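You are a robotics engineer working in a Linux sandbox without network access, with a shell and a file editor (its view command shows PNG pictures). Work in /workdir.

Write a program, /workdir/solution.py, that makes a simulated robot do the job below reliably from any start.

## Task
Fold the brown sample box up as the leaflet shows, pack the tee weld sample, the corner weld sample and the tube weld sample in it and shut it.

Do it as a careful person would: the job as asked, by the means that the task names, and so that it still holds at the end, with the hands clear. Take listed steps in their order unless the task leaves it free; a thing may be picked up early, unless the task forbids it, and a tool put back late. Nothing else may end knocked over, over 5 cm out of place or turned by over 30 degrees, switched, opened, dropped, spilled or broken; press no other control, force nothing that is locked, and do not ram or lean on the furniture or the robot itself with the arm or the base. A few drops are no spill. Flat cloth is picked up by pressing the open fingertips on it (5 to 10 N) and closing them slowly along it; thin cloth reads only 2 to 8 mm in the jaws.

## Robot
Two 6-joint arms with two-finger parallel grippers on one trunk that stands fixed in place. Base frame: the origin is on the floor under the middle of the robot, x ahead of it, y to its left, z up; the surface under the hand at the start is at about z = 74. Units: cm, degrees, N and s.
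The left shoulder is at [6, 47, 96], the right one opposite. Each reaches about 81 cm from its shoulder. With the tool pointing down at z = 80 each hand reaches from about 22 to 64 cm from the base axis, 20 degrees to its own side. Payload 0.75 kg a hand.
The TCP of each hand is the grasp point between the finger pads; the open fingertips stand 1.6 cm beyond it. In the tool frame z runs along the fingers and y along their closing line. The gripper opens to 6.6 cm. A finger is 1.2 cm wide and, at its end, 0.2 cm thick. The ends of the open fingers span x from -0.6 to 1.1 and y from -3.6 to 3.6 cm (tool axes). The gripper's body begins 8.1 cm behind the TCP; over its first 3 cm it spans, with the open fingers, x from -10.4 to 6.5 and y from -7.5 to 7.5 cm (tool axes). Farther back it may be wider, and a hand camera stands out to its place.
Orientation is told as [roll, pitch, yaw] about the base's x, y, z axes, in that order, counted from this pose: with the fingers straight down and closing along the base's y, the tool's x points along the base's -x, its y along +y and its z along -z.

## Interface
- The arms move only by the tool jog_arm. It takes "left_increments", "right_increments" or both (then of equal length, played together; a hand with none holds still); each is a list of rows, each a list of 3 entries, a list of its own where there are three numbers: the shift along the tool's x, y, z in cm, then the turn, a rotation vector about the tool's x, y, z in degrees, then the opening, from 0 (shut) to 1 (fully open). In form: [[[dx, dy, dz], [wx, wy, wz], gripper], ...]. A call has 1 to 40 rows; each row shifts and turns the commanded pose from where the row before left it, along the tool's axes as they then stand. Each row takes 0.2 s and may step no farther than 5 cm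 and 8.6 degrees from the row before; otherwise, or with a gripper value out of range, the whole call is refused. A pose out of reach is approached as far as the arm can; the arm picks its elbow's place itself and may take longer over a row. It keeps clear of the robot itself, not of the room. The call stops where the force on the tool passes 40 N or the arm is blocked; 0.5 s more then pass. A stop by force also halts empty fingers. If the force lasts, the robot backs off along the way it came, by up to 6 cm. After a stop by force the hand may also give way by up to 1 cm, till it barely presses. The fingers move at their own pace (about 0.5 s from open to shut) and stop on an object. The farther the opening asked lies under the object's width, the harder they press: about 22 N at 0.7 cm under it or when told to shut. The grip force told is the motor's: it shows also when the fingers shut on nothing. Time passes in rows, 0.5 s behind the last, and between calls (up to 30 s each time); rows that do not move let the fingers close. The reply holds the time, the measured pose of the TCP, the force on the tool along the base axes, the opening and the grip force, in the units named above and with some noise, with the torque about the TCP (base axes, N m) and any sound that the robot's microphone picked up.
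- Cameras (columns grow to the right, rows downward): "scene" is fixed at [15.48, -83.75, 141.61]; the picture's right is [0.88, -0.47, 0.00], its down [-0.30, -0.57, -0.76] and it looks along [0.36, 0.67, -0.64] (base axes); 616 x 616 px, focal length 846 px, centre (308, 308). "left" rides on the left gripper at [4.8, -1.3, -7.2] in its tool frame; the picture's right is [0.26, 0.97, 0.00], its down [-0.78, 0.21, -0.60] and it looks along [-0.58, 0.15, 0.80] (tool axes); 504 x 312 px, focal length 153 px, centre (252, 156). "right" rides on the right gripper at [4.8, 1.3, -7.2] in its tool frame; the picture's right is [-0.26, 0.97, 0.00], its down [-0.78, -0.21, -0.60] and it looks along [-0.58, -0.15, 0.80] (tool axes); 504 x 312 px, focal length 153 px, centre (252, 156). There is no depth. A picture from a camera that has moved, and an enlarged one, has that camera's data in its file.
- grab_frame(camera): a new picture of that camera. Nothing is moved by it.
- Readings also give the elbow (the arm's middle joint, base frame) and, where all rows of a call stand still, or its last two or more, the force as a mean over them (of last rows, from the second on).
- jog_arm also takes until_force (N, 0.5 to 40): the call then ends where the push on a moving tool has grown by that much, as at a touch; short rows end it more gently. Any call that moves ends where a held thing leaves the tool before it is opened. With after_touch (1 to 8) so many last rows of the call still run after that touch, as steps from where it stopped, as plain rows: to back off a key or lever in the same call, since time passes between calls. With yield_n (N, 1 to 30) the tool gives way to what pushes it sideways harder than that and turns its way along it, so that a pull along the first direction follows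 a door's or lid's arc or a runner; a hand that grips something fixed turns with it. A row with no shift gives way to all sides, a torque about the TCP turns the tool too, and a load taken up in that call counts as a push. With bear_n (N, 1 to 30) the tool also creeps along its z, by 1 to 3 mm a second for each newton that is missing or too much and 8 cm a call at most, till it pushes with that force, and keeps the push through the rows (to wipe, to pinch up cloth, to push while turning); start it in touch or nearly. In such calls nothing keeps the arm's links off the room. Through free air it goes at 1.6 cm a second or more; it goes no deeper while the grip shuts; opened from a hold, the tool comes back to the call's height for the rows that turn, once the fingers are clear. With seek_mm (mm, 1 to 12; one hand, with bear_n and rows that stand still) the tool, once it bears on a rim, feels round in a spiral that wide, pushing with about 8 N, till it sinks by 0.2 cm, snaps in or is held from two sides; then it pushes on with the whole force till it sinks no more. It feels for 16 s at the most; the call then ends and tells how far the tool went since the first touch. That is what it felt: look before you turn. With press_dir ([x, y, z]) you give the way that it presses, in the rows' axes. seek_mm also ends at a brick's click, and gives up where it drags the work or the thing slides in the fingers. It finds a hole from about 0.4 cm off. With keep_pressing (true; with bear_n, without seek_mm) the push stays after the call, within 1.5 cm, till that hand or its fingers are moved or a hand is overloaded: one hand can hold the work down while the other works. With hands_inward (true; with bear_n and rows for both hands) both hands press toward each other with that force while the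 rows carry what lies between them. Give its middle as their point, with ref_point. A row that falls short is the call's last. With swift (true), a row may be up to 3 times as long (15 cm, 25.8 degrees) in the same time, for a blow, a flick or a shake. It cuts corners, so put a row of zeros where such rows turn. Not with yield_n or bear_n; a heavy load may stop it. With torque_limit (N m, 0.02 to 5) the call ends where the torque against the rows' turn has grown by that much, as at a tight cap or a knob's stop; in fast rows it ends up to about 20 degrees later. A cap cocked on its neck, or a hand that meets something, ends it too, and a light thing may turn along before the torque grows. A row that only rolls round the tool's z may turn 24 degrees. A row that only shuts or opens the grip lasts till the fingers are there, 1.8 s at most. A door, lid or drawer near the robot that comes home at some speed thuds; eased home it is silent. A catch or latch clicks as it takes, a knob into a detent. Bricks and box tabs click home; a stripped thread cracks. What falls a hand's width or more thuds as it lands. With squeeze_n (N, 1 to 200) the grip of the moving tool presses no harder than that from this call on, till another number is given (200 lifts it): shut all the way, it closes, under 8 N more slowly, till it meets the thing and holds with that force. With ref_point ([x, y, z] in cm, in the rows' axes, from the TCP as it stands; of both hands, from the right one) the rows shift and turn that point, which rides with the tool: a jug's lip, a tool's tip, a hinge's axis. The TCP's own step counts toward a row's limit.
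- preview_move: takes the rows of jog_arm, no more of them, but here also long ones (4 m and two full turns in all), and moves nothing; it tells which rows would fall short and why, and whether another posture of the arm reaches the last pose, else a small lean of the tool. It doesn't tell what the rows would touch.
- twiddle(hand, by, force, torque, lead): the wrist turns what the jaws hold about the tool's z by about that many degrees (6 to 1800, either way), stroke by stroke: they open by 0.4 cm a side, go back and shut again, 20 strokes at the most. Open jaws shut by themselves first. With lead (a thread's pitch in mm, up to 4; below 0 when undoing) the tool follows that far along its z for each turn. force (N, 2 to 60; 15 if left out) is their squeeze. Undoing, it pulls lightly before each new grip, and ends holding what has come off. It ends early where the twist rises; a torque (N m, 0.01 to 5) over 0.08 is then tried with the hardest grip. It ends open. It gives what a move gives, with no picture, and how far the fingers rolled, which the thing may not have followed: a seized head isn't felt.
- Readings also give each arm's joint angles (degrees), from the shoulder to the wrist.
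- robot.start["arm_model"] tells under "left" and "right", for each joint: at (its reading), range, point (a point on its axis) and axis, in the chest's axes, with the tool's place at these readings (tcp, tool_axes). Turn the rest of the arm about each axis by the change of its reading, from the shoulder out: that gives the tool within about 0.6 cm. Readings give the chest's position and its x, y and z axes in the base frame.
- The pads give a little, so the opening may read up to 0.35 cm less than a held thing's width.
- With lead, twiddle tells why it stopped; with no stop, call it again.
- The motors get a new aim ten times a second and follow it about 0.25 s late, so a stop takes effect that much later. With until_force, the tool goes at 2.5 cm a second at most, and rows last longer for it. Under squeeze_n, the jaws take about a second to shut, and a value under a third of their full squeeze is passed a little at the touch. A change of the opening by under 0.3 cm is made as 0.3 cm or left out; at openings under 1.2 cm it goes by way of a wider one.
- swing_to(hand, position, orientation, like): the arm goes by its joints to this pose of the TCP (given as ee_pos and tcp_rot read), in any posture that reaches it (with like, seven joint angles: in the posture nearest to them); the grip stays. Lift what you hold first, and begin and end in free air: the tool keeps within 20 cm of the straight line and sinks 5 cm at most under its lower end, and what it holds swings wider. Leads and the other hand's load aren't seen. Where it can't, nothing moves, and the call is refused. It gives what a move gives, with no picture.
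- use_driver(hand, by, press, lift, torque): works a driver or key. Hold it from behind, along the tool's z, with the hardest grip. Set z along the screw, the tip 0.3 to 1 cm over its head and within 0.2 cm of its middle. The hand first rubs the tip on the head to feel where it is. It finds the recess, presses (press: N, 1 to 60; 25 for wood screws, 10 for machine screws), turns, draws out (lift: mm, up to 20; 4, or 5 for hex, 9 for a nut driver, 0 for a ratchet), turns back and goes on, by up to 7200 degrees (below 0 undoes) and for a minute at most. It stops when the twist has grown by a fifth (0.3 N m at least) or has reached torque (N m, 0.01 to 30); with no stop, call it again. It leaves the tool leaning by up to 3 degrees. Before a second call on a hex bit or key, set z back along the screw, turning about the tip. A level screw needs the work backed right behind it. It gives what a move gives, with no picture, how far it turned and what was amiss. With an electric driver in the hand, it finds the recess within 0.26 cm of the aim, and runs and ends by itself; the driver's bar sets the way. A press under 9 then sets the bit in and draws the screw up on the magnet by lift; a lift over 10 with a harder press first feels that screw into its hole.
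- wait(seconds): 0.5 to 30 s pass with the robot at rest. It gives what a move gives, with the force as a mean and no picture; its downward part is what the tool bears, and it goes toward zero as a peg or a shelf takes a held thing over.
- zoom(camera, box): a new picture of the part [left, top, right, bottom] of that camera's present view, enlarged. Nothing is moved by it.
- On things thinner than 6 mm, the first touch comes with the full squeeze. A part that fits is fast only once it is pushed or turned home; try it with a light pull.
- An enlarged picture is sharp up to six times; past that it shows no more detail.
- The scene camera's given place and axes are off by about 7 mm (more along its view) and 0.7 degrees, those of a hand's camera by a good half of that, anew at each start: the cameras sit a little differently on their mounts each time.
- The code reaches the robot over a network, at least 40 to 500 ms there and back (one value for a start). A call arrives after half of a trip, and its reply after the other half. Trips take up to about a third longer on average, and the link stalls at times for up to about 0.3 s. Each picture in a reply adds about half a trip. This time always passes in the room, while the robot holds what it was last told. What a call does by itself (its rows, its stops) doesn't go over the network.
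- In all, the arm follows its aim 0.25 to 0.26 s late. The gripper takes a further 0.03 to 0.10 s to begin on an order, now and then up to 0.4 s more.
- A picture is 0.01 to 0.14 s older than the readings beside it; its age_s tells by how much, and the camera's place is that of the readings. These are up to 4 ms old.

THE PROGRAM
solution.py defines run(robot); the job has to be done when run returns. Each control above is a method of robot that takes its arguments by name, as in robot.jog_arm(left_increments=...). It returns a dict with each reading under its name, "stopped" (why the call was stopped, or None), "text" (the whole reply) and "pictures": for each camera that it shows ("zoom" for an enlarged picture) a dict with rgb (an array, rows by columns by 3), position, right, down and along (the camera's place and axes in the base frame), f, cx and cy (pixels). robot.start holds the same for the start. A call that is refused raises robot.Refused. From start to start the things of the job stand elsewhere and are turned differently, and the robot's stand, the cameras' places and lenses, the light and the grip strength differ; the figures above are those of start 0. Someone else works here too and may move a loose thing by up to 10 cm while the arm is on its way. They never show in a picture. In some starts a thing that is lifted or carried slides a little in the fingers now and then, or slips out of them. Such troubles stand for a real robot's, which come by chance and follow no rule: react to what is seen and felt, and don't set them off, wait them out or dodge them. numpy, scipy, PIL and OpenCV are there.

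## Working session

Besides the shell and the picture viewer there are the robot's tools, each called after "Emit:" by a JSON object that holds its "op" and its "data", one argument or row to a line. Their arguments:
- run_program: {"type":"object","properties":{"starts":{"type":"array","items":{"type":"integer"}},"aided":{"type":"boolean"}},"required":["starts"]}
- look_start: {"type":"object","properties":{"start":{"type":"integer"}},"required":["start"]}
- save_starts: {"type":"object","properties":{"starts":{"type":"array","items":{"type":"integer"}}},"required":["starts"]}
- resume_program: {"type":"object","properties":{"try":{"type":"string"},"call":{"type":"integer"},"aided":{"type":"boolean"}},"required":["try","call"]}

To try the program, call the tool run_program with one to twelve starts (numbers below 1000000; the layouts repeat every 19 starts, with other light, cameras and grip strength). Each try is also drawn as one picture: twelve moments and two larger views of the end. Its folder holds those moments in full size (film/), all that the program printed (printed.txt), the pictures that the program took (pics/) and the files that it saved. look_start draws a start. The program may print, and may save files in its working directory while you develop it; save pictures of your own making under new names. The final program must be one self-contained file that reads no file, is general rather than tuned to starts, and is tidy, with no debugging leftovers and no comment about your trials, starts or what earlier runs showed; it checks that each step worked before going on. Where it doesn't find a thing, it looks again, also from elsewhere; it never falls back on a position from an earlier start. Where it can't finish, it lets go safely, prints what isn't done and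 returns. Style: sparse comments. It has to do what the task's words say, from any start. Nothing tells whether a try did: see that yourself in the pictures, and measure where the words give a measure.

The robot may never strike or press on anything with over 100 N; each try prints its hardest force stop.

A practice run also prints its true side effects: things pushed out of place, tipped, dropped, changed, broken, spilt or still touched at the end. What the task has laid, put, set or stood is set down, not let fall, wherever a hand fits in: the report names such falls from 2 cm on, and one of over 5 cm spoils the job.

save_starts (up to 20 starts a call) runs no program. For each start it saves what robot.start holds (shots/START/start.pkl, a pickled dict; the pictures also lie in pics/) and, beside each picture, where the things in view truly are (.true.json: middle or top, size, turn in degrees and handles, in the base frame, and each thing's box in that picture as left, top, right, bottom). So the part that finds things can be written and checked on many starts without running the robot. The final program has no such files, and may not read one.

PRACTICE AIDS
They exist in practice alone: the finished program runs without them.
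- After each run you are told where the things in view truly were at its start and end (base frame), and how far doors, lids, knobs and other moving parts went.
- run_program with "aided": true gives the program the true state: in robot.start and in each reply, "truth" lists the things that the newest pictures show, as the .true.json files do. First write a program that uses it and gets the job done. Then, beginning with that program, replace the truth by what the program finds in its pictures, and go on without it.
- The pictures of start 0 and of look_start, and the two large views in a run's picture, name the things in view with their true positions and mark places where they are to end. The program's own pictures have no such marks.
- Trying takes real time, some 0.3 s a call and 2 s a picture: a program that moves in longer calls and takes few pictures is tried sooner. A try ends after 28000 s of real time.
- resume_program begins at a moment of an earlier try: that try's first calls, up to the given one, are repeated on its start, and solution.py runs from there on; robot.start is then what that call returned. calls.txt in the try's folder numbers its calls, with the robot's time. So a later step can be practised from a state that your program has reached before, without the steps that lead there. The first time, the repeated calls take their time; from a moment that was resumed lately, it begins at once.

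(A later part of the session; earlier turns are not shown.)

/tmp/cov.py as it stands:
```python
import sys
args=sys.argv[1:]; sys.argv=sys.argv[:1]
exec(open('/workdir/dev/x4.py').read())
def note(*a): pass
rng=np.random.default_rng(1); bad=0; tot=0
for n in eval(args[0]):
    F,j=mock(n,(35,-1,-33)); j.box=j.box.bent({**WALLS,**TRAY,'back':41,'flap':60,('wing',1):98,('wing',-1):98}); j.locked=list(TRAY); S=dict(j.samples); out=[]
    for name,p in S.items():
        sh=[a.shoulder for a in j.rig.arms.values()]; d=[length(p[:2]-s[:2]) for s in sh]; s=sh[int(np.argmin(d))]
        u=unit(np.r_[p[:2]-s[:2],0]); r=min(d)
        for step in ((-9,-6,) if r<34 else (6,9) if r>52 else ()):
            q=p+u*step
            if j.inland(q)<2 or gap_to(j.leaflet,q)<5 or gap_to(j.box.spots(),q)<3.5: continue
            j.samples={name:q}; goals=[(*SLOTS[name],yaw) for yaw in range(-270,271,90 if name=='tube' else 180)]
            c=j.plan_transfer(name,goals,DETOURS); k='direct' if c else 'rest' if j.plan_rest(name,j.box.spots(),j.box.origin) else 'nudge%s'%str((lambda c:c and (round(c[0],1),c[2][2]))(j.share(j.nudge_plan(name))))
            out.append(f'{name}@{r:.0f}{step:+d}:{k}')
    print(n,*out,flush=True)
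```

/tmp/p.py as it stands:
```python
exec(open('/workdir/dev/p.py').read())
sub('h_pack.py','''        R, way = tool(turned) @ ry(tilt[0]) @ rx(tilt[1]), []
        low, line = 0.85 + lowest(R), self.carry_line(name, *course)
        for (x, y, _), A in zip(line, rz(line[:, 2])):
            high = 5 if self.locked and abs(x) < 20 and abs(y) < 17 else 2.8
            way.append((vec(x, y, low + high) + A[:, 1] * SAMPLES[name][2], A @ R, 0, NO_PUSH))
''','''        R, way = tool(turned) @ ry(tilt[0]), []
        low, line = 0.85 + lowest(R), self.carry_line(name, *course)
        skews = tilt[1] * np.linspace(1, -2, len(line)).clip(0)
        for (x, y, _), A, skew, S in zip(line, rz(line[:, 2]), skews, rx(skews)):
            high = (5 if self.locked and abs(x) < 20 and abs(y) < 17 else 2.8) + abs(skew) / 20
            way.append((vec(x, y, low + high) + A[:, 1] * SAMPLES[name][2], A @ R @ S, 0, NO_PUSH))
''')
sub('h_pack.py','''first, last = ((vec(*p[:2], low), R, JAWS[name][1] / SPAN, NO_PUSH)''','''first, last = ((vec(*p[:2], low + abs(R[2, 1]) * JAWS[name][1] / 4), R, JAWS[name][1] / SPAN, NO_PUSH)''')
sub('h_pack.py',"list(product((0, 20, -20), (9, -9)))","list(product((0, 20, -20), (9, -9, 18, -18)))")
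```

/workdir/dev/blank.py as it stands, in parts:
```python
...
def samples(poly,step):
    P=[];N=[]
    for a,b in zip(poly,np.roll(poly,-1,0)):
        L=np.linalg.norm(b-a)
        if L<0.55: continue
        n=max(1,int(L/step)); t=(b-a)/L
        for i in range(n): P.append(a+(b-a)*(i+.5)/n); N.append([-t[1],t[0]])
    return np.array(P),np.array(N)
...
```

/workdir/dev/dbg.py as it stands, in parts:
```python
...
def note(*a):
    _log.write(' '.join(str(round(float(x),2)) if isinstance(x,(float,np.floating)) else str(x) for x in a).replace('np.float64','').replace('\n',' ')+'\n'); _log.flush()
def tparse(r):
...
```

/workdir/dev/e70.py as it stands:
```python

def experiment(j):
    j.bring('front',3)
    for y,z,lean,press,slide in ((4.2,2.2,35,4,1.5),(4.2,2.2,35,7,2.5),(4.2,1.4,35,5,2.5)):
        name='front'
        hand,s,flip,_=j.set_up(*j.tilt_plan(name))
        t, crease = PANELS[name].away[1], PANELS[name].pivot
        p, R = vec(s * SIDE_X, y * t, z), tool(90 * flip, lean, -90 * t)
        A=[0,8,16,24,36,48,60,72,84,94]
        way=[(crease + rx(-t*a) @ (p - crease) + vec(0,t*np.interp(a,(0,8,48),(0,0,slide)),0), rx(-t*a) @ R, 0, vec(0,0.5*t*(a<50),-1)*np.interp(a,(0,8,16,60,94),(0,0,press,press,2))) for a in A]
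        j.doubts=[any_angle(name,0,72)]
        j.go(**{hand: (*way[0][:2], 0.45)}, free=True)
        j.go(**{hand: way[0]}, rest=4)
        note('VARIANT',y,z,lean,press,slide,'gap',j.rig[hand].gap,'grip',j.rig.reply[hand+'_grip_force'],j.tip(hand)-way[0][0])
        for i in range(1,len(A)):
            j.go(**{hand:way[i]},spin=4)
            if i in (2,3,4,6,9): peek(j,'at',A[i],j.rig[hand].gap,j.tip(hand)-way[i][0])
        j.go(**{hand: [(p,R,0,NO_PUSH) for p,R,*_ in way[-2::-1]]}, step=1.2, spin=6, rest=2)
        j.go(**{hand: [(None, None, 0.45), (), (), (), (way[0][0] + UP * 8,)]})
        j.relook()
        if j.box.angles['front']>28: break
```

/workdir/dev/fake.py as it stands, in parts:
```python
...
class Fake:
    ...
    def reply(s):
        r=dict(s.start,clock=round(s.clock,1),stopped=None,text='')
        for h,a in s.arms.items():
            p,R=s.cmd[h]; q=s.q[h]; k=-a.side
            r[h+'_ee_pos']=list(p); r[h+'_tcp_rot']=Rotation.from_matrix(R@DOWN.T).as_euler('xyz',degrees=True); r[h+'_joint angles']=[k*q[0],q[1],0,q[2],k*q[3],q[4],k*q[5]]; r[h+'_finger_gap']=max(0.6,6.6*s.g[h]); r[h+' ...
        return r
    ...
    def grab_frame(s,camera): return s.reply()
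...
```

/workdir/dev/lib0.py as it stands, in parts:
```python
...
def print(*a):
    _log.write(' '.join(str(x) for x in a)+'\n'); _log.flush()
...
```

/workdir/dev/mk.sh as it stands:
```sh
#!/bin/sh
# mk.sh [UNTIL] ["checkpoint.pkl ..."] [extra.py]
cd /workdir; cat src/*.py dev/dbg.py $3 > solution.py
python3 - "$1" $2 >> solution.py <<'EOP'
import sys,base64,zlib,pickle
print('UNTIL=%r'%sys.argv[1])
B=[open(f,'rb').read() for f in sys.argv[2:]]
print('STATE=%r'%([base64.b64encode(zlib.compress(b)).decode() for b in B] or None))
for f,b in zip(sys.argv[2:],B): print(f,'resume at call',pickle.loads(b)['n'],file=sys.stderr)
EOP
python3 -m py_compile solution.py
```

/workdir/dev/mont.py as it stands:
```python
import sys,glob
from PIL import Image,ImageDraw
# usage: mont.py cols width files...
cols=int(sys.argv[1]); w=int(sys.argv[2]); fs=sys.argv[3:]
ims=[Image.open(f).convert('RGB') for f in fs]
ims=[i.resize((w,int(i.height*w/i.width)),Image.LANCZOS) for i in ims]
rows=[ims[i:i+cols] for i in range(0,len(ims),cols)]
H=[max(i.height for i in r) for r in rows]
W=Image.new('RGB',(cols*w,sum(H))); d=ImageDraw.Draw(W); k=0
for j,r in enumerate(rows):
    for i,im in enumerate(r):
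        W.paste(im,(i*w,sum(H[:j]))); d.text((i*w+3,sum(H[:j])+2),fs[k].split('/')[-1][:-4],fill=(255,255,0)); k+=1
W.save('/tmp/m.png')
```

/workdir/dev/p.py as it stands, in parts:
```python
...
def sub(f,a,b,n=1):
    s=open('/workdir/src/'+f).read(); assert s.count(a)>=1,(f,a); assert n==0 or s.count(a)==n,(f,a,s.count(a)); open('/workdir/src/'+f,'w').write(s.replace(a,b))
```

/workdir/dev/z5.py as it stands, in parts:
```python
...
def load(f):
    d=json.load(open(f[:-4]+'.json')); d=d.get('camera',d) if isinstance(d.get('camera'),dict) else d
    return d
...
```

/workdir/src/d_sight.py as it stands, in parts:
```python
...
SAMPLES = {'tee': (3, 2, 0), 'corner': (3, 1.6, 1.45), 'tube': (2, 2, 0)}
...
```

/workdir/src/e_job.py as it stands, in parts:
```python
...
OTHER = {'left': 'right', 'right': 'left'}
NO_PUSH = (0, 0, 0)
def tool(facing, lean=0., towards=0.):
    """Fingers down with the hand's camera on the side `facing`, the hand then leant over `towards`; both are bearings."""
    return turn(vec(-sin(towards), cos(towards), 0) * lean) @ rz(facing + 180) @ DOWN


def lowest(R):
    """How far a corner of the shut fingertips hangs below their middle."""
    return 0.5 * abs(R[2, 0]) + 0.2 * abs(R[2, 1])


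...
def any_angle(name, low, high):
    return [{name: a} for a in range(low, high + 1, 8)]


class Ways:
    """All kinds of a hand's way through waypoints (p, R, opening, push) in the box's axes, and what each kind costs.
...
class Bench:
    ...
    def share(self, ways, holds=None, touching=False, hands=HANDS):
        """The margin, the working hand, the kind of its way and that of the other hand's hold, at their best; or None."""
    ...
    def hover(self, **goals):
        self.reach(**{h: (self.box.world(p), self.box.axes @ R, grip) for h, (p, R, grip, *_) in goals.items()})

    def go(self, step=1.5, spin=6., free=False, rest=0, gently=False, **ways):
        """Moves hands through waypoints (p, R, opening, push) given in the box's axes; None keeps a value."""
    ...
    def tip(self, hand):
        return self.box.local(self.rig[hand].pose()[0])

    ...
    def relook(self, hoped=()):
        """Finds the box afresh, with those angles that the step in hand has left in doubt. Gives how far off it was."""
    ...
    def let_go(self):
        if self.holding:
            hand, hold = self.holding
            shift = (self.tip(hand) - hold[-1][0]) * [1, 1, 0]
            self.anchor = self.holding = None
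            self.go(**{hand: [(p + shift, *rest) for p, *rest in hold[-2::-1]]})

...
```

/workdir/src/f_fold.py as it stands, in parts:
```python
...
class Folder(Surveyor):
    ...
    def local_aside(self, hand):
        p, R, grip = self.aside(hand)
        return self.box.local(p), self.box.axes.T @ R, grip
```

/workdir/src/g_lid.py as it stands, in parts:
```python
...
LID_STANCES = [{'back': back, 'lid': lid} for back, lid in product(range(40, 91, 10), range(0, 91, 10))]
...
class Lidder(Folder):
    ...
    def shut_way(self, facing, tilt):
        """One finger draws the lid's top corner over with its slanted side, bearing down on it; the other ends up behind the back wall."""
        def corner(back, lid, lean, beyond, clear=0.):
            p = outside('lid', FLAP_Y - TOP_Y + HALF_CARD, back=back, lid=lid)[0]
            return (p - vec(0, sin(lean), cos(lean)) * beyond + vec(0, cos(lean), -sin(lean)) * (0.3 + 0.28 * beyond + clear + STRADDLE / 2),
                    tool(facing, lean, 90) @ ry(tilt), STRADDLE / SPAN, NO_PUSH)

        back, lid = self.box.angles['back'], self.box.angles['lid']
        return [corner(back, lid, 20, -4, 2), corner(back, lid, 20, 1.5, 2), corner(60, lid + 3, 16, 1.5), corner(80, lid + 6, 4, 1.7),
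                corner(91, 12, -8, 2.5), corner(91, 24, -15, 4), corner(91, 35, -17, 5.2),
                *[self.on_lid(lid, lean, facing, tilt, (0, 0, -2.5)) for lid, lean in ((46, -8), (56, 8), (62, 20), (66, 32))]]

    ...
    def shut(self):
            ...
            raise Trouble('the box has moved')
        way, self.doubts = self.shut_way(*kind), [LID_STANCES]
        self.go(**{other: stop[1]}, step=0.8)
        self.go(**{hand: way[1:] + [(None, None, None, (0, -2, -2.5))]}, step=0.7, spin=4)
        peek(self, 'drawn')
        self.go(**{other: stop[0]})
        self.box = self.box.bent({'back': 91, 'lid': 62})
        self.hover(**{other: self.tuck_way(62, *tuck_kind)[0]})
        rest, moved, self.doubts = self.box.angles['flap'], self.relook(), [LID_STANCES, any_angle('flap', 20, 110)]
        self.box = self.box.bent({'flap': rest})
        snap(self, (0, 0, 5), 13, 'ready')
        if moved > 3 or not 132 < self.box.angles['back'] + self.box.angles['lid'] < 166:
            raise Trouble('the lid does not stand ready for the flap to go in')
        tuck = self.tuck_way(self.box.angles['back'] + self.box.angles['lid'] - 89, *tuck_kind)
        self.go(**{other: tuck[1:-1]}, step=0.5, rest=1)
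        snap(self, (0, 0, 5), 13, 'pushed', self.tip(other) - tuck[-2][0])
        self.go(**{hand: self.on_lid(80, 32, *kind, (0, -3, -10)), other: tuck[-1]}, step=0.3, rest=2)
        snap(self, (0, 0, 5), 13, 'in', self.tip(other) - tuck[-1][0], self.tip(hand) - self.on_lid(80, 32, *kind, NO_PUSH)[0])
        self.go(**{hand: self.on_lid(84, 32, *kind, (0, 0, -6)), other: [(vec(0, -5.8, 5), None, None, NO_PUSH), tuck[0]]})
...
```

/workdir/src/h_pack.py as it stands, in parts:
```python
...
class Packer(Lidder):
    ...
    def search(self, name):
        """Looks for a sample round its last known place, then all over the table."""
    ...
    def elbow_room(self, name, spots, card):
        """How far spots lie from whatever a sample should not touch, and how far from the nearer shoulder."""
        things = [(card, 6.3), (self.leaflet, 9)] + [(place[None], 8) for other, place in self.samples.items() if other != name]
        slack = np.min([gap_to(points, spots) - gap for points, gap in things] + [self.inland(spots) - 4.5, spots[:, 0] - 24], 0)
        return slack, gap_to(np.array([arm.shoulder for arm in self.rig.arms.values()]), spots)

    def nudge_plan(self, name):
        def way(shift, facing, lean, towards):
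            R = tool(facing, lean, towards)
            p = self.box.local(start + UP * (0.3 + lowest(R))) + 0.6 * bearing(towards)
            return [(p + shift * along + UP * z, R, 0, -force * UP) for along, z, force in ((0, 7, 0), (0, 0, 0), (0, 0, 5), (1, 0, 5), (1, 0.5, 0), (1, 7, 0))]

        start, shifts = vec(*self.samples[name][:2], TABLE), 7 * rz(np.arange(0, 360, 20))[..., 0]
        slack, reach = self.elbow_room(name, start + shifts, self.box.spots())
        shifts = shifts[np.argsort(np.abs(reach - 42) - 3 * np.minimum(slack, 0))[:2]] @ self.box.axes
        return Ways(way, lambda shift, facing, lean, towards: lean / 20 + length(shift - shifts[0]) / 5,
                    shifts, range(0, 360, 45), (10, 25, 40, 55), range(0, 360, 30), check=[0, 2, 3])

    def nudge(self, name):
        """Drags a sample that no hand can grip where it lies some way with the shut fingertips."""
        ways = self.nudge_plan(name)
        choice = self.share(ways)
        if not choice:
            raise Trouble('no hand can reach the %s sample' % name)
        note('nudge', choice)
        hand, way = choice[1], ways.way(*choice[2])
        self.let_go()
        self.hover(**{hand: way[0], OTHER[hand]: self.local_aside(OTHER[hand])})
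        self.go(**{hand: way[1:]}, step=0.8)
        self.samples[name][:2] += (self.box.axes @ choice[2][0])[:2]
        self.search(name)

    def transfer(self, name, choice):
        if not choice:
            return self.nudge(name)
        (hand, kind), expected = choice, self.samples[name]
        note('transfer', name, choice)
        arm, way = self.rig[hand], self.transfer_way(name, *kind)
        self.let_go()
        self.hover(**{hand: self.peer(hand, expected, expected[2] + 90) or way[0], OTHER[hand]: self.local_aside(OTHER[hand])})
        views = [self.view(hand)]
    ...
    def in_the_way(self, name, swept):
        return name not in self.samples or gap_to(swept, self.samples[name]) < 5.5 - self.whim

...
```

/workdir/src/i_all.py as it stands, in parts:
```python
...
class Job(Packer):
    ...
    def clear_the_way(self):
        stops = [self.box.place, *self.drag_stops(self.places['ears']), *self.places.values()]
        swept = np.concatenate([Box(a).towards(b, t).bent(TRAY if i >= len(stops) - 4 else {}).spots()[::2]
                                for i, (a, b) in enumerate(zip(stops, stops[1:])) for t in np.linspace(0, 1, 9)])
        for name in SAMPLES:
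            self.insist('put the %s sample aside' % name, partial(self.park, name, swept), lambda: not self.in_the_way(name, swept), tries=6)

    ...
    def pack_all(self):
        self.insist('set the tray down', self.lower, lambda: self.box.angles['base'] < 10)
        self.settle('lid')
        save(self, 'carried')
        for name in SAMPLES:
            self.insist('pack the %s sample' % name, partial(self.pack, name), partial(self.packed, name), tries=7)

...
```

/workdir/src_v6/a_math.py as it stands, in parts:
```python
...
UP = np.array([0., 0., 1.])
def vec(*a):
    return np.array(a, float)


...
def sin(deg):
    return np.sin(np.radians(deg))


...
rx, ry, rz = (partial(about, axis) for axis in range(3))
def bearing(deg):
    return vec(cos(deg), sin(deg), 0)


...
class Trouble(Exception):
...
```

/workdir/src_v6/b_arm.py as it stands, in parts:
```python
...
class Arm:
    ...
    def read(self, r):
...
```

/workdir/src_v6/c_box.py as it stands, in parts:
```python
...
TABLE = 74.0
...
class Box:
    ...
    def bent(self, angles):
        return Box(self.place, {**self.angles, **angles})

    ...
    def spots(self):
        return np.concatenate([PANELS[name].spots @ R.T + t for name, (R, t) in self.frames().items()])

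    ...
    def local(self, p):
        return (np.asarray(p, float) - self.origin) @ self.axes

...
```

Emit:
{"op": "resume_program", "data": {
  "try": "099_start75",
  "call": 534,
  "aided": true
}}

```text
start 75: the program ran to its end; ended at 935 s after 28 calls; force stops 0; side effects: none; picture: runs/100_start75/film.png
truly, at the start (base frame, cm): brown sample box middle [45.4, 10.1, 74.1], turned -32.0 degrees; tee weld sample middle [32.9, 24.6, 75.0], turned -150.0 degrees; brown sample box inside top [45.5, 10.3, 74.3], turned -32.0 degrees; corner weld sample middle [36.7, 33.1, 75.0], turned -38.0 degrees; tube weld sample middle [59.5, -7.3, 75.0], turned 172.0 degrees; brown sample box left lid wing middle [44.9, 28.2, 74.1], turned to 0.0 degrees (shut 90.0, open 0.0); brown sample box left back ear middle [40.1, 22.4, 74.1], turned to 0.0 degrees (shut 90.0, open 0.0); brown sample box lid middle [53.3, 22.6, 74.1], turned to -0.0 degrees (shut 90.0, open 0.0); brown sample box lid flap middle [56.8, 28.2, 74.1], turned to 0.0 degrees (shut 90.0, open 0.0); brown sample box left side middle [36.0, 16.1, 74.1], turned to 0.0 degrees (shut 90.0, open 0.0); brown sample box back wall middle [49.5, 16.6, 74.1], turned to -0.0 degrees (shut 90.0, open 0.0); brown sample box inner wall middle [38.9, -0.2, 74.1], turned to 0.0 degrees (shut 90.0, open 0.0); brown sample box wall top middle [40.1, 1.7, 74.1], turned to -0.0 degrees (shut 90.0, open 0.0); brown sample box left front ear middle [31.9, 9.5, 74.1], turned to -0.0 degrees (shut 90.0, open 0.0); brown sample box front wall middle [41.4, 3.7, 74.1], turned to -0.0 degrees (shut 90.0, open 0.0); brown sample box right lid wing middle [62.0, 17.4, 74.1], turned to 0.0 degrees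 (shut 90.0, open 0.0)
truly, at the end (base frame, cm): brown sample box middle [36.6, 1.1, 74.1], turned -42.0 degrees; brown sample box inside top [36.7, 1.2, 74.3], turned -42.0 degrees; brown sample box left lid wing middle [30.7, 7.3, 76.3], turned to 97.9 degrees (shut 90.0, open 0.0); brown sample box left side middle [29.9, 7.2, 76.1], turned to 91.8 degrees (shut 90.0, open 0.0); brown sample box wall top middle [33.0, -2.8, 78.1], turned to 81.0 degrees (shut 90.0, open 0.0); brown sample box front wall middle [32.8, -3.1, 76.1], turned to 89.3 degrees (shut 90.0, open 0.0); brown sample box back wall middle [40.5, 5.4, 76.1], turned to 87.1 degrees (shut 90.0, open 0.0); brown sample box inner wall middle [33.2, -2.6, 76.2], turned to 97.8 degrees (shut 90.0, open 0.0); brown sample box lid flap middle [33.6, -2.2, 75.9], turned to 82.7 degrees (shut 90.0, open 0.0); brown sample box right side middle [43.4, -5.1, 76.1], turned to 90.3 degrees (shut 90.0, open 0.0); brown sample box lid middle [37.1, 1.6, 77.7], turned to 96.6 degrees (shut 90.0, open 0.0); brown sample box right lid wing middle [43.3, -4.3, 76.3], turned to 95.9 degrees (shut 90.0, open 0.0)
truly, parts that move: brown sample box left lid wing turns from 90 (shut) to 0 (open) degrees: 0 at the start, 0 to 172 on the way, 97.9 at the end; brown sample box left back ear turns from 90 (shut) to 0 (open) degrees: 0 at the start, -71.4 to 172 on the way, 100.9 at the end; brown sample box lid turns from 90 (shut) to 0 (open) degrees: -0 at the start, -5.3 to 96.6 on the way, 96.6 at the end; brown sample box lid flap turns from 90 (shut) to 0 (open) degrees: 0 at the start, 0 to 111.1 on the way, 82.7 at the end; brown sample box left side turns from 90 (shut) to 0 (open) degrees: 0 at the start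, 0 to 158 on the way, 91.8 at the end; brown sample box back wall turns from 90 (shut) to 0 (open) degrees: -0 at the start, -2.1 to 91.2 on the way, 87.1 at the end; brown sample box inner wall turns from 90 (shut) to 0 (open) degrees: 0 at the start, 0 to 110.1 on the way, 97.8 at the end; brown sample box wall top turns from 90 (shut) to 0 (open) degrees: -0 at the start, -0 to 98.6 on the way, 81 at the end
```

```bash
cd /workdir && cut -c1-220 runs/100_start75/log.txt; python3 dev/mont.py 3 420 runs/100_start75/pics/*zoom.png
```

```text
STEP shut the lid 0
share ((2.7733233665728796), 'right', (135, 20, -90), (180, 0))
share ((3.0), 'left', (180, 0), (90, 45, -50))
  look #538 t=886  469/3 bw=40 lw=101/99 rw=102/97 fl=62/62 [ 36.7   0.7 -39.7] err[-0.4 -0.2  0.3]
  snap #542 t=902 drawn bw=40/91 lid=0/67 lw=101/99 rw=102/97 fl=62/62 [ 36.7   0.7 -39.7] err[-0.6 -0.5 -0.7]
  look #547 t=905  403/1 bw=92/91 lid=67/67 lw=101/99 rw=102/97 fl=64/62 [ 36.3   0.8 -40.3] err[-0.5 -0.1 -0.3]
  snap #548 t=905 ready bw=92/91 lid=67/67 lw=101/99 rw=102/97 fl=62/62 [ 36.3   0.8 -40.3] err[-0.5 -0.1 -0.3]
  snap #550 t=911 pushed [-0.02 -0.   -0.19] bw=92/84 lid=67/73 lw=101/99 rw=102/97 fl=62/109 [ 36.3   0.8 -40.3] err[-0.7 -0.1  0.7]
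  snap #552 t=914 in [ 0.07  0.03 -0.14] [-0.12  0.91 -0.32] bw=92/88 lid=67/96 lw=101/98 rw=102/96 fl=62/84 [ 36.3   0.8 -40.3] err[ 0.4 -0.5  2.7]
  snap #555 t=918 down bw=92/87 lid=67/97 lw=101/98 rw=102/96 fl=62/83 [ 36.3   0.8 -40.3] err[-0.2 -0.4  1.7]
  look #560 t=927  426/13 bw=87/87 lid=89/97 lw=101/98 rw=102/96 fl=84/83 [ 36.1   1.  -42.1] err[-0.5 -0.1 -0.1]
CHECKPOINT shut_lid #562 t=935 real 41
DONE #562 t=935
```

View /tmp/m.png

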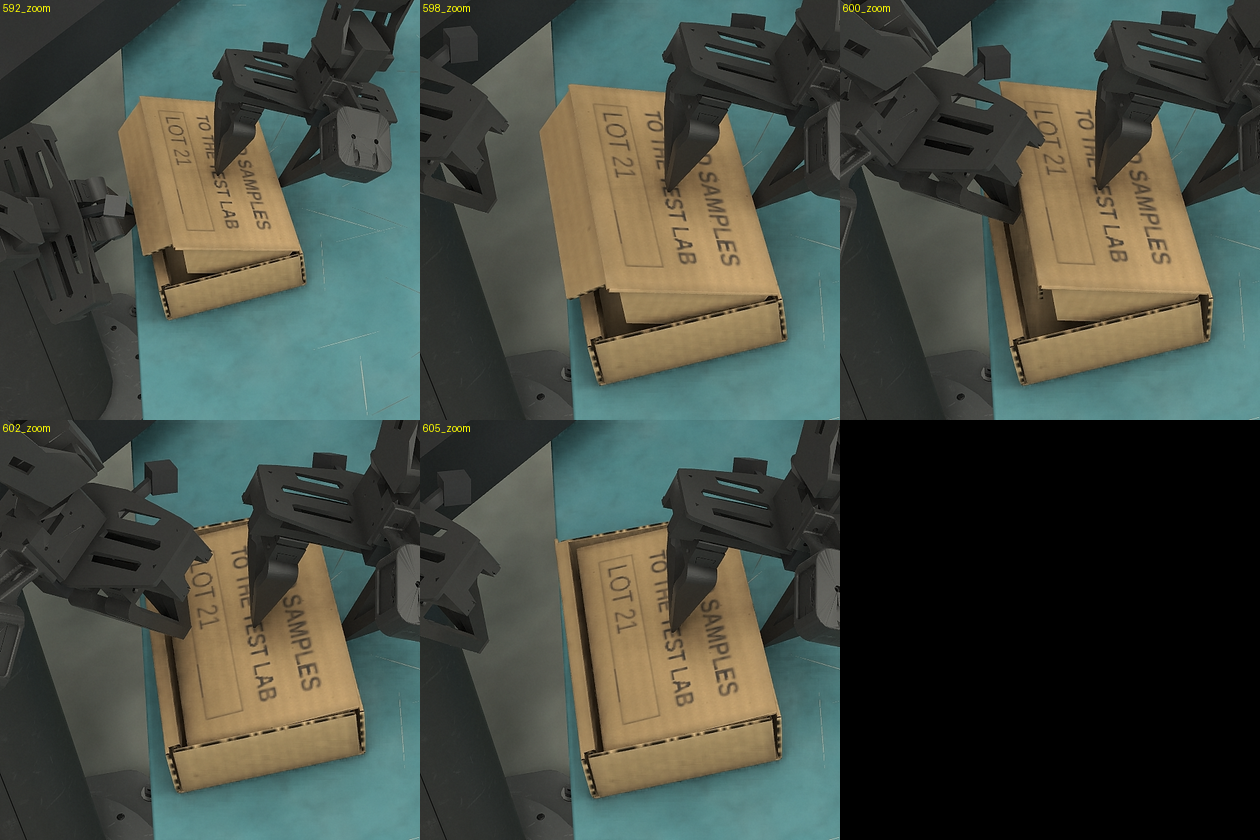

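```bash
cd /workdir && python3 - <<'EOF'
exec(open('/workdir/dev/p.py').read())
sub('g_lid.py','((46, -8), (56, 8), (62, 20), (66, 32))','((45, -8), (53, 8), (58, 20), (61, 32))')
sub('g_lid.py','''        rest, moved, self.doubts = self.box.angles['flap'], self.relook(), [LID_STANCES, any_angle('flap', 20, 110)]
        self.box = self.box.bent({'flap': rest})
''','''        rest = self.box.angles['flap']
        moved = self.relook()
        self.box, self.doubts = self.box.bent({'flap': rest}), [LID_STANCES, any_angle('flap', 20, 110)]
''')
EOF
dev/mk.sh "" "runs/099_start75/ck_pack_all.pkl runs/099_start77/ck_pack_all.pkl runs/099_start79/ck_carried.pkl runs/099_start72/ck_pack_all.pkl" 2>/dev/null
```

```text
(no output)
```

Emit:
{"op": "resume_program", "data": {
  "try": "099_start79",
  "call": 415,
  "aided": true
}}

```text
start 79: the program ran to its end; ended at 827 s after 92 calls; force stops 0; side effects: none; picture: runs/101_start79/film.png
truly, at the start (base frame, cm): brown sample box middle [37.2, 5.8, 74.1], turned -56.0 degrees; tee weld sample middle [22.3, 22.8, 75.0], turned -1.0 degrees; brown sample box inside top [37.3, 5.9, 74.3], turned -56.0 degrees; corner weld sample middle [27.9, 33.6, 75.0], turned 73.0 degrees; tube weld sample middle [55.1, -1.7, 75.0], turned -70.0 degrees; brown sample box wall top middle [29.0, 0.3, 74.1], turned to -0.0 degrees (shut 90.0, open 0.0); brown sample box inner wall middle [27.1, -1.0, 74.1], turned to 0.0 degrees (shut 90.0, open 0.0); brown sample box front wall middle [30.9, 1.6, 74.1], turned to -0.0 degrees (shut 90.0, open 0.0); brown sample box left front ear middle [24.5, 10.7, 74.1], turned to -0.0 degrees (shut 90.0, open 0.0); brown sample box right front ear middle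 [37.0, -7.7, 74.1], turned to -0.0 degrees (shut 90.0, open 0.0); brown sample box left side middle [30.9, 15.0, 74.1], turned to 0.0 degrees (shut 90.0, open 0.0); brown sample box right side middle [43.4, -3.3, 74.1], turned to 0.0 degrees (shut 90.0, open 0.0); brown sample box back wall middle [43.5, 10.1, 74.1], turned to -0.0 degrees (shut 90.0, open 0.0); brown sample box left back ear middle [37.2, 19.3, 74.1], turned to 0.0 degrees (shut 90.0, open 0.0); brown sample box right back ear middle [49.6, 0.9, 74.1], turned to 0.0 degrees (shut 90.0, open 0.0); brown sample box left lid wing middle [43.9, 22.6, 74.1], turned to 0.0 degrees (shut 90.0, open 0.0)
truly, at the end (base frame, cm): brown sample box middle [34.8, -1.5, 74.1], turned -34.0 degrees; tee weld sample middle [31.0, 1.6, 75.3], turned -124.0 degrees; brown sample box inside top [34.9, -1.3, 74.3], turned -34.0 degrees; corner weld sample middle [22.5, 39.4, 75.0], turned 74.0 degrees; tube weld sample middle [54.4, -18.5, 75.0], turned -72.0 degrees; brown sample box left lid wing middle [34.4, 13.2, 81.2], turned to 98.1 degrees (shut 90.0, open 0.0); brown sample box lid flap middle [43.9, 12.1, 84.7], turned to 59.7 degrees (shut 90.0, open 0.0); brown sample box right front ear middle [37.4, -9.7, 76.1], turned to 89.5 degrees (shut 90.0, open 0.0); brown sample box wall top middle [31.8, -5.9, 78.1], turned to 78.8 degrees (shut 90.0, open 0.0); brown sample box lid middle [41.8, 9.0, 80.0], turned to -0.2 degrees (shut 90.0, open 0.0); brown sample box front wall middle [31.6, -6.2, 76.1], turned to 89.4 degrees (shut 90.0, open 0.0); brown sample box inner wall middle [32.0, -5.6, 76.3], turned to 99.9 degrees (shut 90.0, open 0.0); brown sample box left back ear middle [31.9, 6.6, 76.0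], turned to 96.2 degrees (shut 90.0, open 0.0); brown sample box right side middle [42.4, -6.6, 76.1], turned to 90.1 degrees (shut 90.0, open 0.0); brown sample box left side middle [27.2, 3.6, 76.1], turned to 91.6 degrees (shut 90.0, open 0.0); brown sample box back wall middle [38.8, 4.5, 75.4], turned to 40.0 degrees (shut 90.0, open 0.0)
truly, parts that move: brown sample box wall top turns from 90 (shut) to 0 (open) degrees: -0 at the start, -0 to 97.9 on the way, 78.8 at the end; brown sample box inner wall turns from 90 (shut) to 0 (open) degrees: 0 at the start, 0 to 111 on the way, 99.9 at the end; brown sample box front wall turns from 90 (shut) to 0 (open) degrees: -0 at the start, -0.2 to 91.6 on the way, 89.4 at the end; brown sample box left front ear turns from 90 (shut) to 0 (open) degrees: -0 at the start, -66.6 to 164.7 on the way, 89.5 at the end; brown sample box right front ear turns from 90 (shut) to 0 (open) degrees: -0 at the start, -71.7 to 170 on the way, 89.5 at the end; brown sample box left side turns from 90 (shut) to 0 (open) degrees: 0 at the start, 0 to 156.5 on the way, 91.6 at the end; brown sample box right side turns from 90 (shut) to 0 (open) degrees: 0 at the start, -0.1 to 158.6 on the way, 90.1 at the end; brown sample box back wall turns from 90 (shut) to 0 (open) degrees: -0 at the start, -1.2 to 86.5 on the way, 40 at the end
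```

```bash
cd /workdir && grep -v 'sample?\|gap\|^share' runs/101_start79/log.txt | grep -v '^  look.*bw=4' | cut -c1-200
```

```text
CHECKPOINT carried #415 t=0 real 0
STEP pack the tee sample 0
transfer tee ('left', (((-5, 0.3, 270), []), 0, (-15, 0)))
  spotted #422 t=689 tee [21.6 23.3  0. ] err[-0.7  0.5  1. ] corner [ 29.7  19.2 126. ] err[  1.8 -14.4  53. ]
  spotted #432 t=712 tee [31.   2.3 58. ] err[  0.    0.7 182. ]
STEP pack the corner sample 0
  look #435 t=712  469/32 bw=39/40 lw=101/98 rw=108 fl=62/60 [ 35.   -0.6 -32.3] err[0.2 0.9 1.7]
transfer corner ('left', (((0, 0.3, 90), [(-13.8, 7), (-9, 0.5)]), 0, (0, 0)))
  spotted #439 t=718
  spotted #444 t=723 tee [31.   2.2 58. ] err[  0.    0.6 182. ] corner [27.1 34.4 74. ] err[-0.8  0.8  1. ]
STEP pack the corner sample 1
  look #447 t=723  619/23 bw=39/40 lw=100/98 rw=108/99 fl=61/60 [ 34.9  -0.6 -32.6] err[0.1 0.9 1.4]
transfer corner ('left', (((0, 0.3, 90), [(-13.8, 7), (-9, 0.5)]), 180, (0, -9)))
  spotted #451 t=731 corner [26.8 34.1 76. ] err[-1.1  0.5  3. ]
TROUBLE pack the corner sample the corner sample is not in the jaws
  snap #454 t=736  bw=39/40 lw=100/98 rw=108 fl=61/60 [ 34.9  -0.6 -32.6] err[0.1 0.9 1.4]
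STEP pack the corner sample 2
transfer corner ('left', (((0, 0.3, 90), [(-13.8, 7), (-9, 0.5)]), 180, (0, -18)))
  spotted #466 t=749 corner [21.2 39.8 76. ] err[-1.3  0.4  2. ]
STEP pack the corner sample 3
nudge ((2.787841282757881), 'left', (array([6.83, 1.54, 0.  ]), 180, 25, 30), None)
  spotted #476 t=767 corner [21.4 39.8 74. ] err[-1.1  0.4  0. ] tube [ 54.9 -17.4  20. ] err[ 0.5  1.1 92. ]
STEP pack the corner sample 4
nudge ((2.9901190327676543), 'left', (array([6.82, 1.58, 0.  ]), 45, 25, 30), None)
  spotted #486 t=786 corner [21.3 39.8 74. ] err[-1.2  0.4  0. ] tube [ 54.9 -17.4  20. ] err[ 0.5  1.1 92. ]
STEP pack the corner sample 5
nudge ((2.912938604464755), 'left', (array([6.82, 1.57, 0.  ]), 45, 25, 30), None)
  spotted #496 t=806 corner [21.3 39.8 76. ] err[-1.2  0.4  2. ] tube [ 54.9 -17.4  20. ] err[ 0.5  1.1 92. ]
STEP pack the corner sample 6
nudge ((2.9124199348499635), 'left', (array([6.82, 1.57, 0.  ]), 45, 25, 30), None)
  spotted #506 t=825 corner [21.3 39.8 74. ] err[-1.2  0.4  0. ] tube [ 54.9 -17.4  20. ] err[ 0.5  1.1 92. ]
GAVE UP could not pack the corner sample
  snap #507 t=825  bw=41/40 lw=101/98 rw=108 fl=60/60 [ 35.   -0.6 -33. ] err[0.2 0.9 1. ]
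```

```bash
cd /workdir && grep -n '^47[0-3]' runs/101_start79/calls.txt | cut -c1-200; cat > dev/h2.py <<'EOF'
_go=Bench.go
def experiment(j):
    name='corner'; j.samples[name]=vec(21.2,39.8,76)
    ways=j.nudge_plan(name); c=j.share(ways); hand,way=c[1],ways.way(*c[2]); note(c)
    j.hover(**{hand:way[0],OTHER[hand]:j.local_aside(OTHER[hand])})
    j.go(**{hand:way[1]},step=0.8); note('at',j.tip(hand)-way[1][0]); j.robot.grab_frame(camera=hand)
    j.go(**{hand:way[2]},step=0.8); note('push',j.tip(hand)-way[1][0]); j.robot.grab_frame(camera=hand)
    for dz in (0.3,0.6,0.9):
        j.go(**{hand:(way[2][0]-UP*dz,)}); note('push',dz,j.tip(hand)-way[1][0],j.rig.reply[hand+'_wrist_force'])
    j.robot.grab_frame(camera=hand)
    j.go(**{hand:(way[3][0]-UP*0.9,)},step=0.8); note('end',j.tip(hand)-way[3][0]); j.robot.grab_frame(camera=hand); note(j.robot.T.get('corner weld sample'))
EOF
python3 - <<'EOF'
import pickle
d=pickle.load(open('/workdir/runs/099_start79/ck_carried.pkl','rb')); print(d['n'])
EOF
sed -i 's/^def experiment(j):/def experiment(j):\n    for h in HANDS: j.rig[h].resume()/' dev/h2.py; sed -n '/def resume/,/^$/p;/def orders/,/^$/p;/def give/,/^$/p;/def commanded/,/^$/p;/def learn_sag/,/^$/p' src/b_arm.py
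```

```text
470:470 756.5 s jog_arm
471:471 763.4 s jog_arm
472:472 764.9 s jog_arm
473:473 765.0 s grab_frame
415
    def commanded(self, q, push):
        bend = self.give(q, push) * (length(push) > 4)[..., None] if push.any() else 0
        return q - self.offset + bend + [0, -1, -0.5, 0, 0, 0]

    def give(self, q, push):
        """How far the joints yield when the fingertips push with this force."""
        tips = self.fk(q[..., None, :] + 0.01 * np.eye(7, 6))[0]
        levers = (tips[..., :6, :] - tips[..., 6:, :]) / np.radians(0.01) / 100
        return np.degrees((levers * push[..., None, :]).sum(-1) / STIFFNESS)

    def orders(self, path, gently=False):
        """The poses to command for a path, with the joints' sag, friction and give made up for."""
        q, out = self.q, []
        for p, R, grip, push in path:
            want = self.ik(p, R, q + self.offset)
            bend = self.give(want, push) if push.any() else np.zeros(6)
            want = want - self.offset
            drive = want - q + (bend - self.bend) * (np.abs(want - q) < 0.03) * ((FRICTION < 0.3) | (np.linalg.norm(push) > 8))
            swing = 0.25 if gently else 2
            self.heading = np.clip(self.heading + np.clip(drive / 0.06, -swing, swing), -1, 1)
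            q, self.bend, self.push, self.goal, self.grip = want, bend, push, (p, R), grip
            P, Q = self.fk(q + bend + self.trail(q))
            out.append((P - Q @ TIP, Q, grip))
        return out

    def resume(self):
        self.cmd, self.goal, self.heading = self.told, self.pose(), np.zeros(6)
        self.push, self.bend = np.zeros(3), np.zeros(6)

    def learn_sag(self, before):
        moved = (np.abs(self.q - before) > 1.0) & (np.abs(self.heading) > 0.99)
        self.drift = self.drift + 0.4 * moved * np.clip(self.lag() - self.trail(self.q), -1, 1)
```

```bash
cd /workdir && cat > dev/h2.py <<'EOF'
def _n(j,name):
    ways=j.nudge_plan(name); c=j.share(ways); hand,way=c[1],ways.way(*c[2]); note(c)
    j.hover(**{hand:way[0],OTHER[hand]:j.local_aside(OTHER[hand])})
    j.go(**{hand:way[1]},step=0.8); note('at',j.tip(hand)-way[1][0]); j.robot.grab_frame(camera=hand)
    j.go(**{hand:way[2]},step=0.8); note('push',j.tip(hand)-way[1][0]); j.robot.grab_frame(camera=hand)
    for dz in (0.3,0.6,0.9):
        j.go(**{hand:(way[2][0]-UP*dz,)}); note('push',dz,j.tip(hand)-way[1][0],j.rig.reply[hand+'_wrist_force'])
    j.robot.grab_frame(camera=hand)
    j.go(**{hand:(way[3][0]-UP*0.9,)},step=0.8); note('end',j.tip(hand)-way[3][0]); j.robot.grab_frame(camera=hand); note(j.robot.T.get('corner weld sample')); raise Enough
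Packer.nudge=_n
EOF
dev/mk.sh "" "runs/099_start79/ck_carried.pkl" dev/h2.py 2>/dev/null
```

```text
(no output)
```

Emit:
{"op": "resume_program", "data": {
  "try": "099_start79",
  "call": 415,
  "aided": true
}}

```text
start 79: the program ran to its end; ended at 822 s after 120 calls; force stops 4, the hardest at 44 N; side effects: none; picture: runs/102_start79/film.png
truly, at the start (base frame, cm): brown sample box middle [37.2, 5.8, 74.1], turned -56.0 degrees; tee weld sample middle [22.3, 22.8, 75.0], turned -1.0 degrees; brown sample box inside top [37.3, 5.9, 74.3], turned -56.0 degrees; corner weld sample middle [27.9, 33.6, 75.0], turned 73.0 degrees; tube weld sample middle [55.1, -1.7, 75.0], turned -70.0 degrees; brown sample box wall top middle [29.0, 0.3, 74.1], turned to -0.0 degrees (shut 90.0, open 0.0); brown sample box inner wall middle [27.1, -1.0, 74.1], turned to 0.0 degrees (shut 90.0, open 0.0); brown sample box front wall middle [30.9, 1.6, 74.1], turned to -0.0 degrees (shut 90.0, open 0.0); brown sample box left front ear middle [24.5, 10.7, 74.1], turned to -0.0 degrees (shut 90.0, open 0.0); brown sample box right front ear middle [37.0, -7.7, 74.1], turned to -0.0 degrees (shut 90.0, open 0.0); brown sample box left side middle [30.9, 15.0, 74.1], turned to 0.0 degrees (shut 90.0, open 0.0); brown sample box right side middle [43.4, -3.3, 74.1], turned to 0.0 degrees (shut 90.0, open 0.0); brown sample box back wall middle [43.5, 10.1, 74.1], turned to -0.0 degrees (shut 90.0, open 0.0); brown sample box left back ear middle [37.2, 19.3, 74.1], turned to 0.0 degrees (shut 90.0, open 0.0); brown sample box right back ear middle [49.6, 0.9, 74.1], turned to 0.0 degrees (shut 90.0, open 0.0); brown sample box left lid wing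 middle [43.9, 22.6, 74.1], turned to 0.0 degrees (shut 90.0, open 0.0)
truly, at the end (base frame, cm): brown sample box middle [34.8, -1.5, 74.1], turned -34.0 degrees; tee weld sample middle [31.0, 1.5, 75.3], turned -124.0 degrees; brown sample box inside top [34.9, -1.3, 74.3], turned -34.0 degrees; corner weld sample middle [21.9, 39.0, 75.0], turned 76.0 degrees; tube weld sample middle [54.4, -18.5, 75.0], turned -72.0 degrees; brown sample box left lid wing middle [34.4, 13.2, 81.2], turned to 98.1 degrees (shut 90.0, open 0.0); brown sample box lid flap middle [43.9, 12.1, 84.7], turned to 59.7 degrees (shut 90.0, open 0.0); brown sample box lid middle [41.8, 9.0, 80.0], turned to -0.2 degrees (shut 90.0, open 0.0); brown sample box left back ear middle [31.9, 6.6, 76.0], turned to 96.2 degrees (shut 90.0, open 0.0); brown sample box right front ear middle [37.4, -9.7, 76.1], turned to 89.5 degrees (shut 90.0, open 0.0); brown sample box wall top middle [31.8, -5.9, 78.1], turned to 78.8 degrees (shut 90.0, open 0.0); brown sample box front wall middle [31.6, -6.2, 76.1], turned to 89.4 degrees (shut 90.0, open 0.0); brown sample box inner wall middle [32.0, -5.6, 76.3], turned to 99.9 degrees (shut 90.0, open 0.0); brown sample box left side middle [27.2, 3.6, 76.1], turned to 91.6 degrees (shut 90.0, open 0.0); brown sample box back wall middle [38.8, 4.5, 75.4], turned to 40.0 degrees (shut 90.0, open 0.0); brown sample box right side middle [42.4, -6.6, 76.1], turned to 90.1 degrees (shut 90.0, open 0.0)
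truly, parts that move: brown sample box wall top turns from 90 (shut) to 0 (open) degrees: -0 at the start, -0 to 78.8 on the way, 78.8 at the end; brown sample box inner wall turns from 90 (shut) to 0 (open) degrees: 0 at the start, 0 to 99.9 on the way, 99.9 at the end; brown sample box front wall turns from 90 (shut) to 0 (open) degrees: -0 at the start, -0 to 89.4 on the way, 89.4 at the end; brown sample box left front ear turns from 90 (shut) to 0 (open) degrees: -0 at the start, -0 to -0 on the way, -0 at the end; brown sample box right front ear turns from 90 (shut) to 0 (open) degrees: -0 at the start, -0 to 89.5 on the way, 89.5 at the end; brown sample box left side turns from 90 (shut) to 0 (open) degrees: 0 at the start, 0 to 91.6 on the way, 91.6 at the end; brown sample box right side turns from 90 (shut) to 0 (open) degrees: 0 at the start, 0 to 90.1 on the way, 90.1 at the end; brown sample box back wall turns from 90 (shut) to 0 (open) degrees: -0 at the start, -0 to 40 on the way, 40 at the end
```

```bash
cd /workdir && tail -8 runs/102_start79/log.txt | cut -c1-200; python3 dev/mont.py 2 504 $(ls runs/102_start79/pics/*left.png | tail -4)
```

```text
push 0.3 [ 0.22  0.18 -0.14] [-1.8, 0.8, 18.7]
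push 0.6 [ 0.23  0.2  -0.18] [-5.1, 3.7, 31.6]
  STOP 528 stopped in row 1 (left hand): the force on the tool passed its limit at 40 N (the readings are from after the stop); the
TROUBLE pack the corner sample a hand was stopped: stopped in row 1 (left hand): the force on the tool passed its limit at 40 N (the readings are from after the stop); the commanded pose is now the me
  snap #529 t=816  bw=40/40 lw=101/98 rw=108 fl=60/60 [ 35.   -0.6 -32.8] err[0.2 0.9 1.2]
  look #534 t=821  700/22 bw=40/40 lw=101/98 rw=108 fl=60/60 [ 35.   -0.7 -32.7] err[0.2 0.8 1.3]
GAVE UP could not pack the corner sample
  snap #535 t=821  bw=40/40 lw=101/98 rw=108 fl=60/60 [ 35.   -0.7 -32.7] err[0.2 0.8 1.3]
```

View /tmp/m.png

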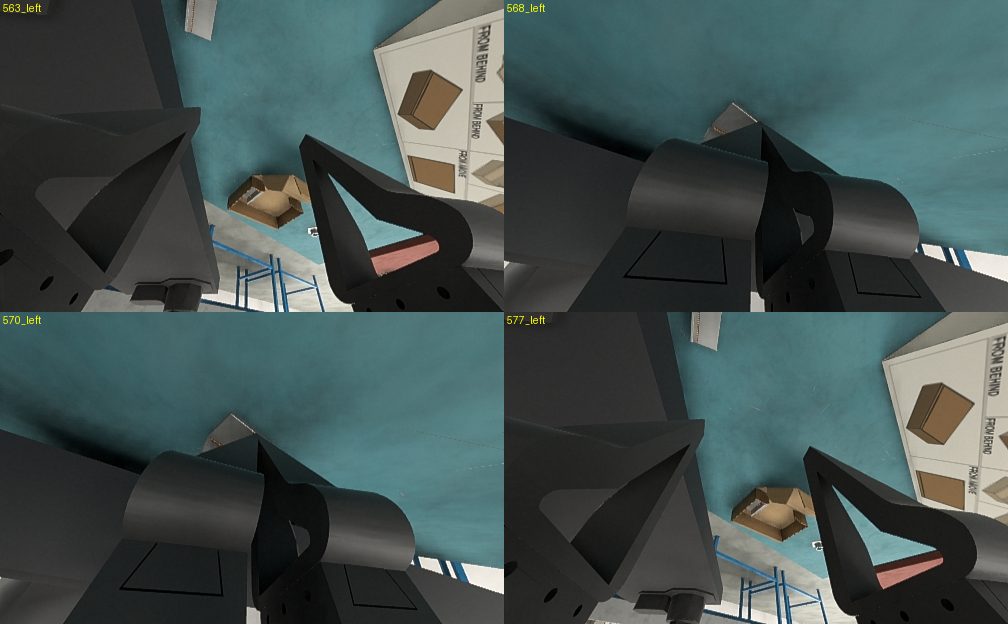

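```bash
cd /workdir && python3 - <<'EOF'
exec(open('/workdir/dev/p.py').read())
s=open('/workdir/src/h_pack.py').read()
i=s.index('    def nudge_plan('); k=s.index('    def transfer(self')
s=s[:i]+'''    def nudge_plan(self, name):
        def way(heading, facing, lean, towards):
            R, ahead = tool(heading + facing, lean, heading + towards), bearing(heading)
            p = self.box.local(start + bearing(yaw + 90) * SAMPLES[name][2]) + UP * (0.8 + lowest(R)) - ahead * (2.3 + 1.1 * (name == 'tube'))
            return [(p + ahead * far + UP * z, R, 0.2, NO_PUSH) for far, z in ((0, 7), (0, 0), (8.5, 0), (7.5, 0), (7.5, 7))]

        start, yaw = vec(*self.samples[name][:2], TABLE), self.samples[name][2]
        headings = yaw + (np.arange(0, 360, 20) if name == 'tube' else vec(65, 90, 115, -65, -90, -115))
        slack, reach = self.elbow_room(name, start + 7 * rz(headings)[..., 0], self.box.spots())
        headings = headings[np.argsort(np.abs(reach - 42) - 3 * np.minimum(slack, 0))[:3]] - self.box.place[2]
        return Ways(way, lambda heading, facing, lean, towards: lean / 20 + abs(sin(facing)) + (heading != headings[0]),
                    headings, range(0, 360, 45), (10, 25, 40, 55), range(0, 360, 30), check=slice(3))

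    def nudge(self, name):
        """Pushes a sample that no hand can grip where it lies some way along the table."""
        ways = self.nudge_plan(name)
        choice = self.share(ways)
        if not choice:
            raise Trouble('no hand can reach the %s sample' % name)
        note('nudge', choice)
        hand, way = choice[1], ways.way(*choice[2])
        self.let_go()
        self.hover(**{hand: way[0], OTHER[hand]: self.local_aside(OTHER[hand])})
        self.go(**{hand: way[1:]}, step=0.8)
        self.samples[name][:2] += 7 * bearing(choice[2][0] + self.box.place[2])[:2]
        self.search(name)

'''+s[k:]
open('/workdir/src/h_pack.py','w').write(s)
sub('i_all.py',"partial(self.packed, name), tries=7)","partial(self.packed, name), tries=9)")
sub('i_all.py',"not self.in_the_way(name, swept), tries=6)","not self.in_the_way(name, swept), tries=8)")
EOF
export OMP_NUM_THREADS=1 OPENBLAS_NUM_THREADS=1; (timeout 550 python3 /tmp/cov.py "[2,3,6,7]" > /tmp/c0.txt & timeout 550 python3 /tmp/cov.py "[8,10,13,17,18]" > /tmp/c1.txt; wait); cat /tmp/c0.txt /tmp/c1.txt | sort -n | sed 's/np.float64//g; s/ [a-z]*@[0-9+-]*:\(direct\|rest\)//g'; dev/mk.sh "" "runs/099_start79/ck_carried.pkl" 2>/dev/null
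```

```text
2 tube@68+6:nudgeNone tube@68+9:nudgeNone
3 corner@26-9:nudgeNone tube@67+6:nudge((1.6), 40) tube@67+9:nudge((0.4), 55)
6 corner@26-9:nudgeNone
7 corner@62+6:nudge((0.7), 40)
8 corner@32-9:nudgeNone corner@32-6:nudgeNone tube@64+9:nudgeNone
10 corner@24-9:nudgeNone
13 corner@59+6:nudge((3.0), 40) corner@59+9:nudge((1.4), 40)
17 tube@68+6:nudgeNone tube@68+9:nudgeNone
18 tube@67+6:nudgeNone tube@67+9:nudgeNone
```

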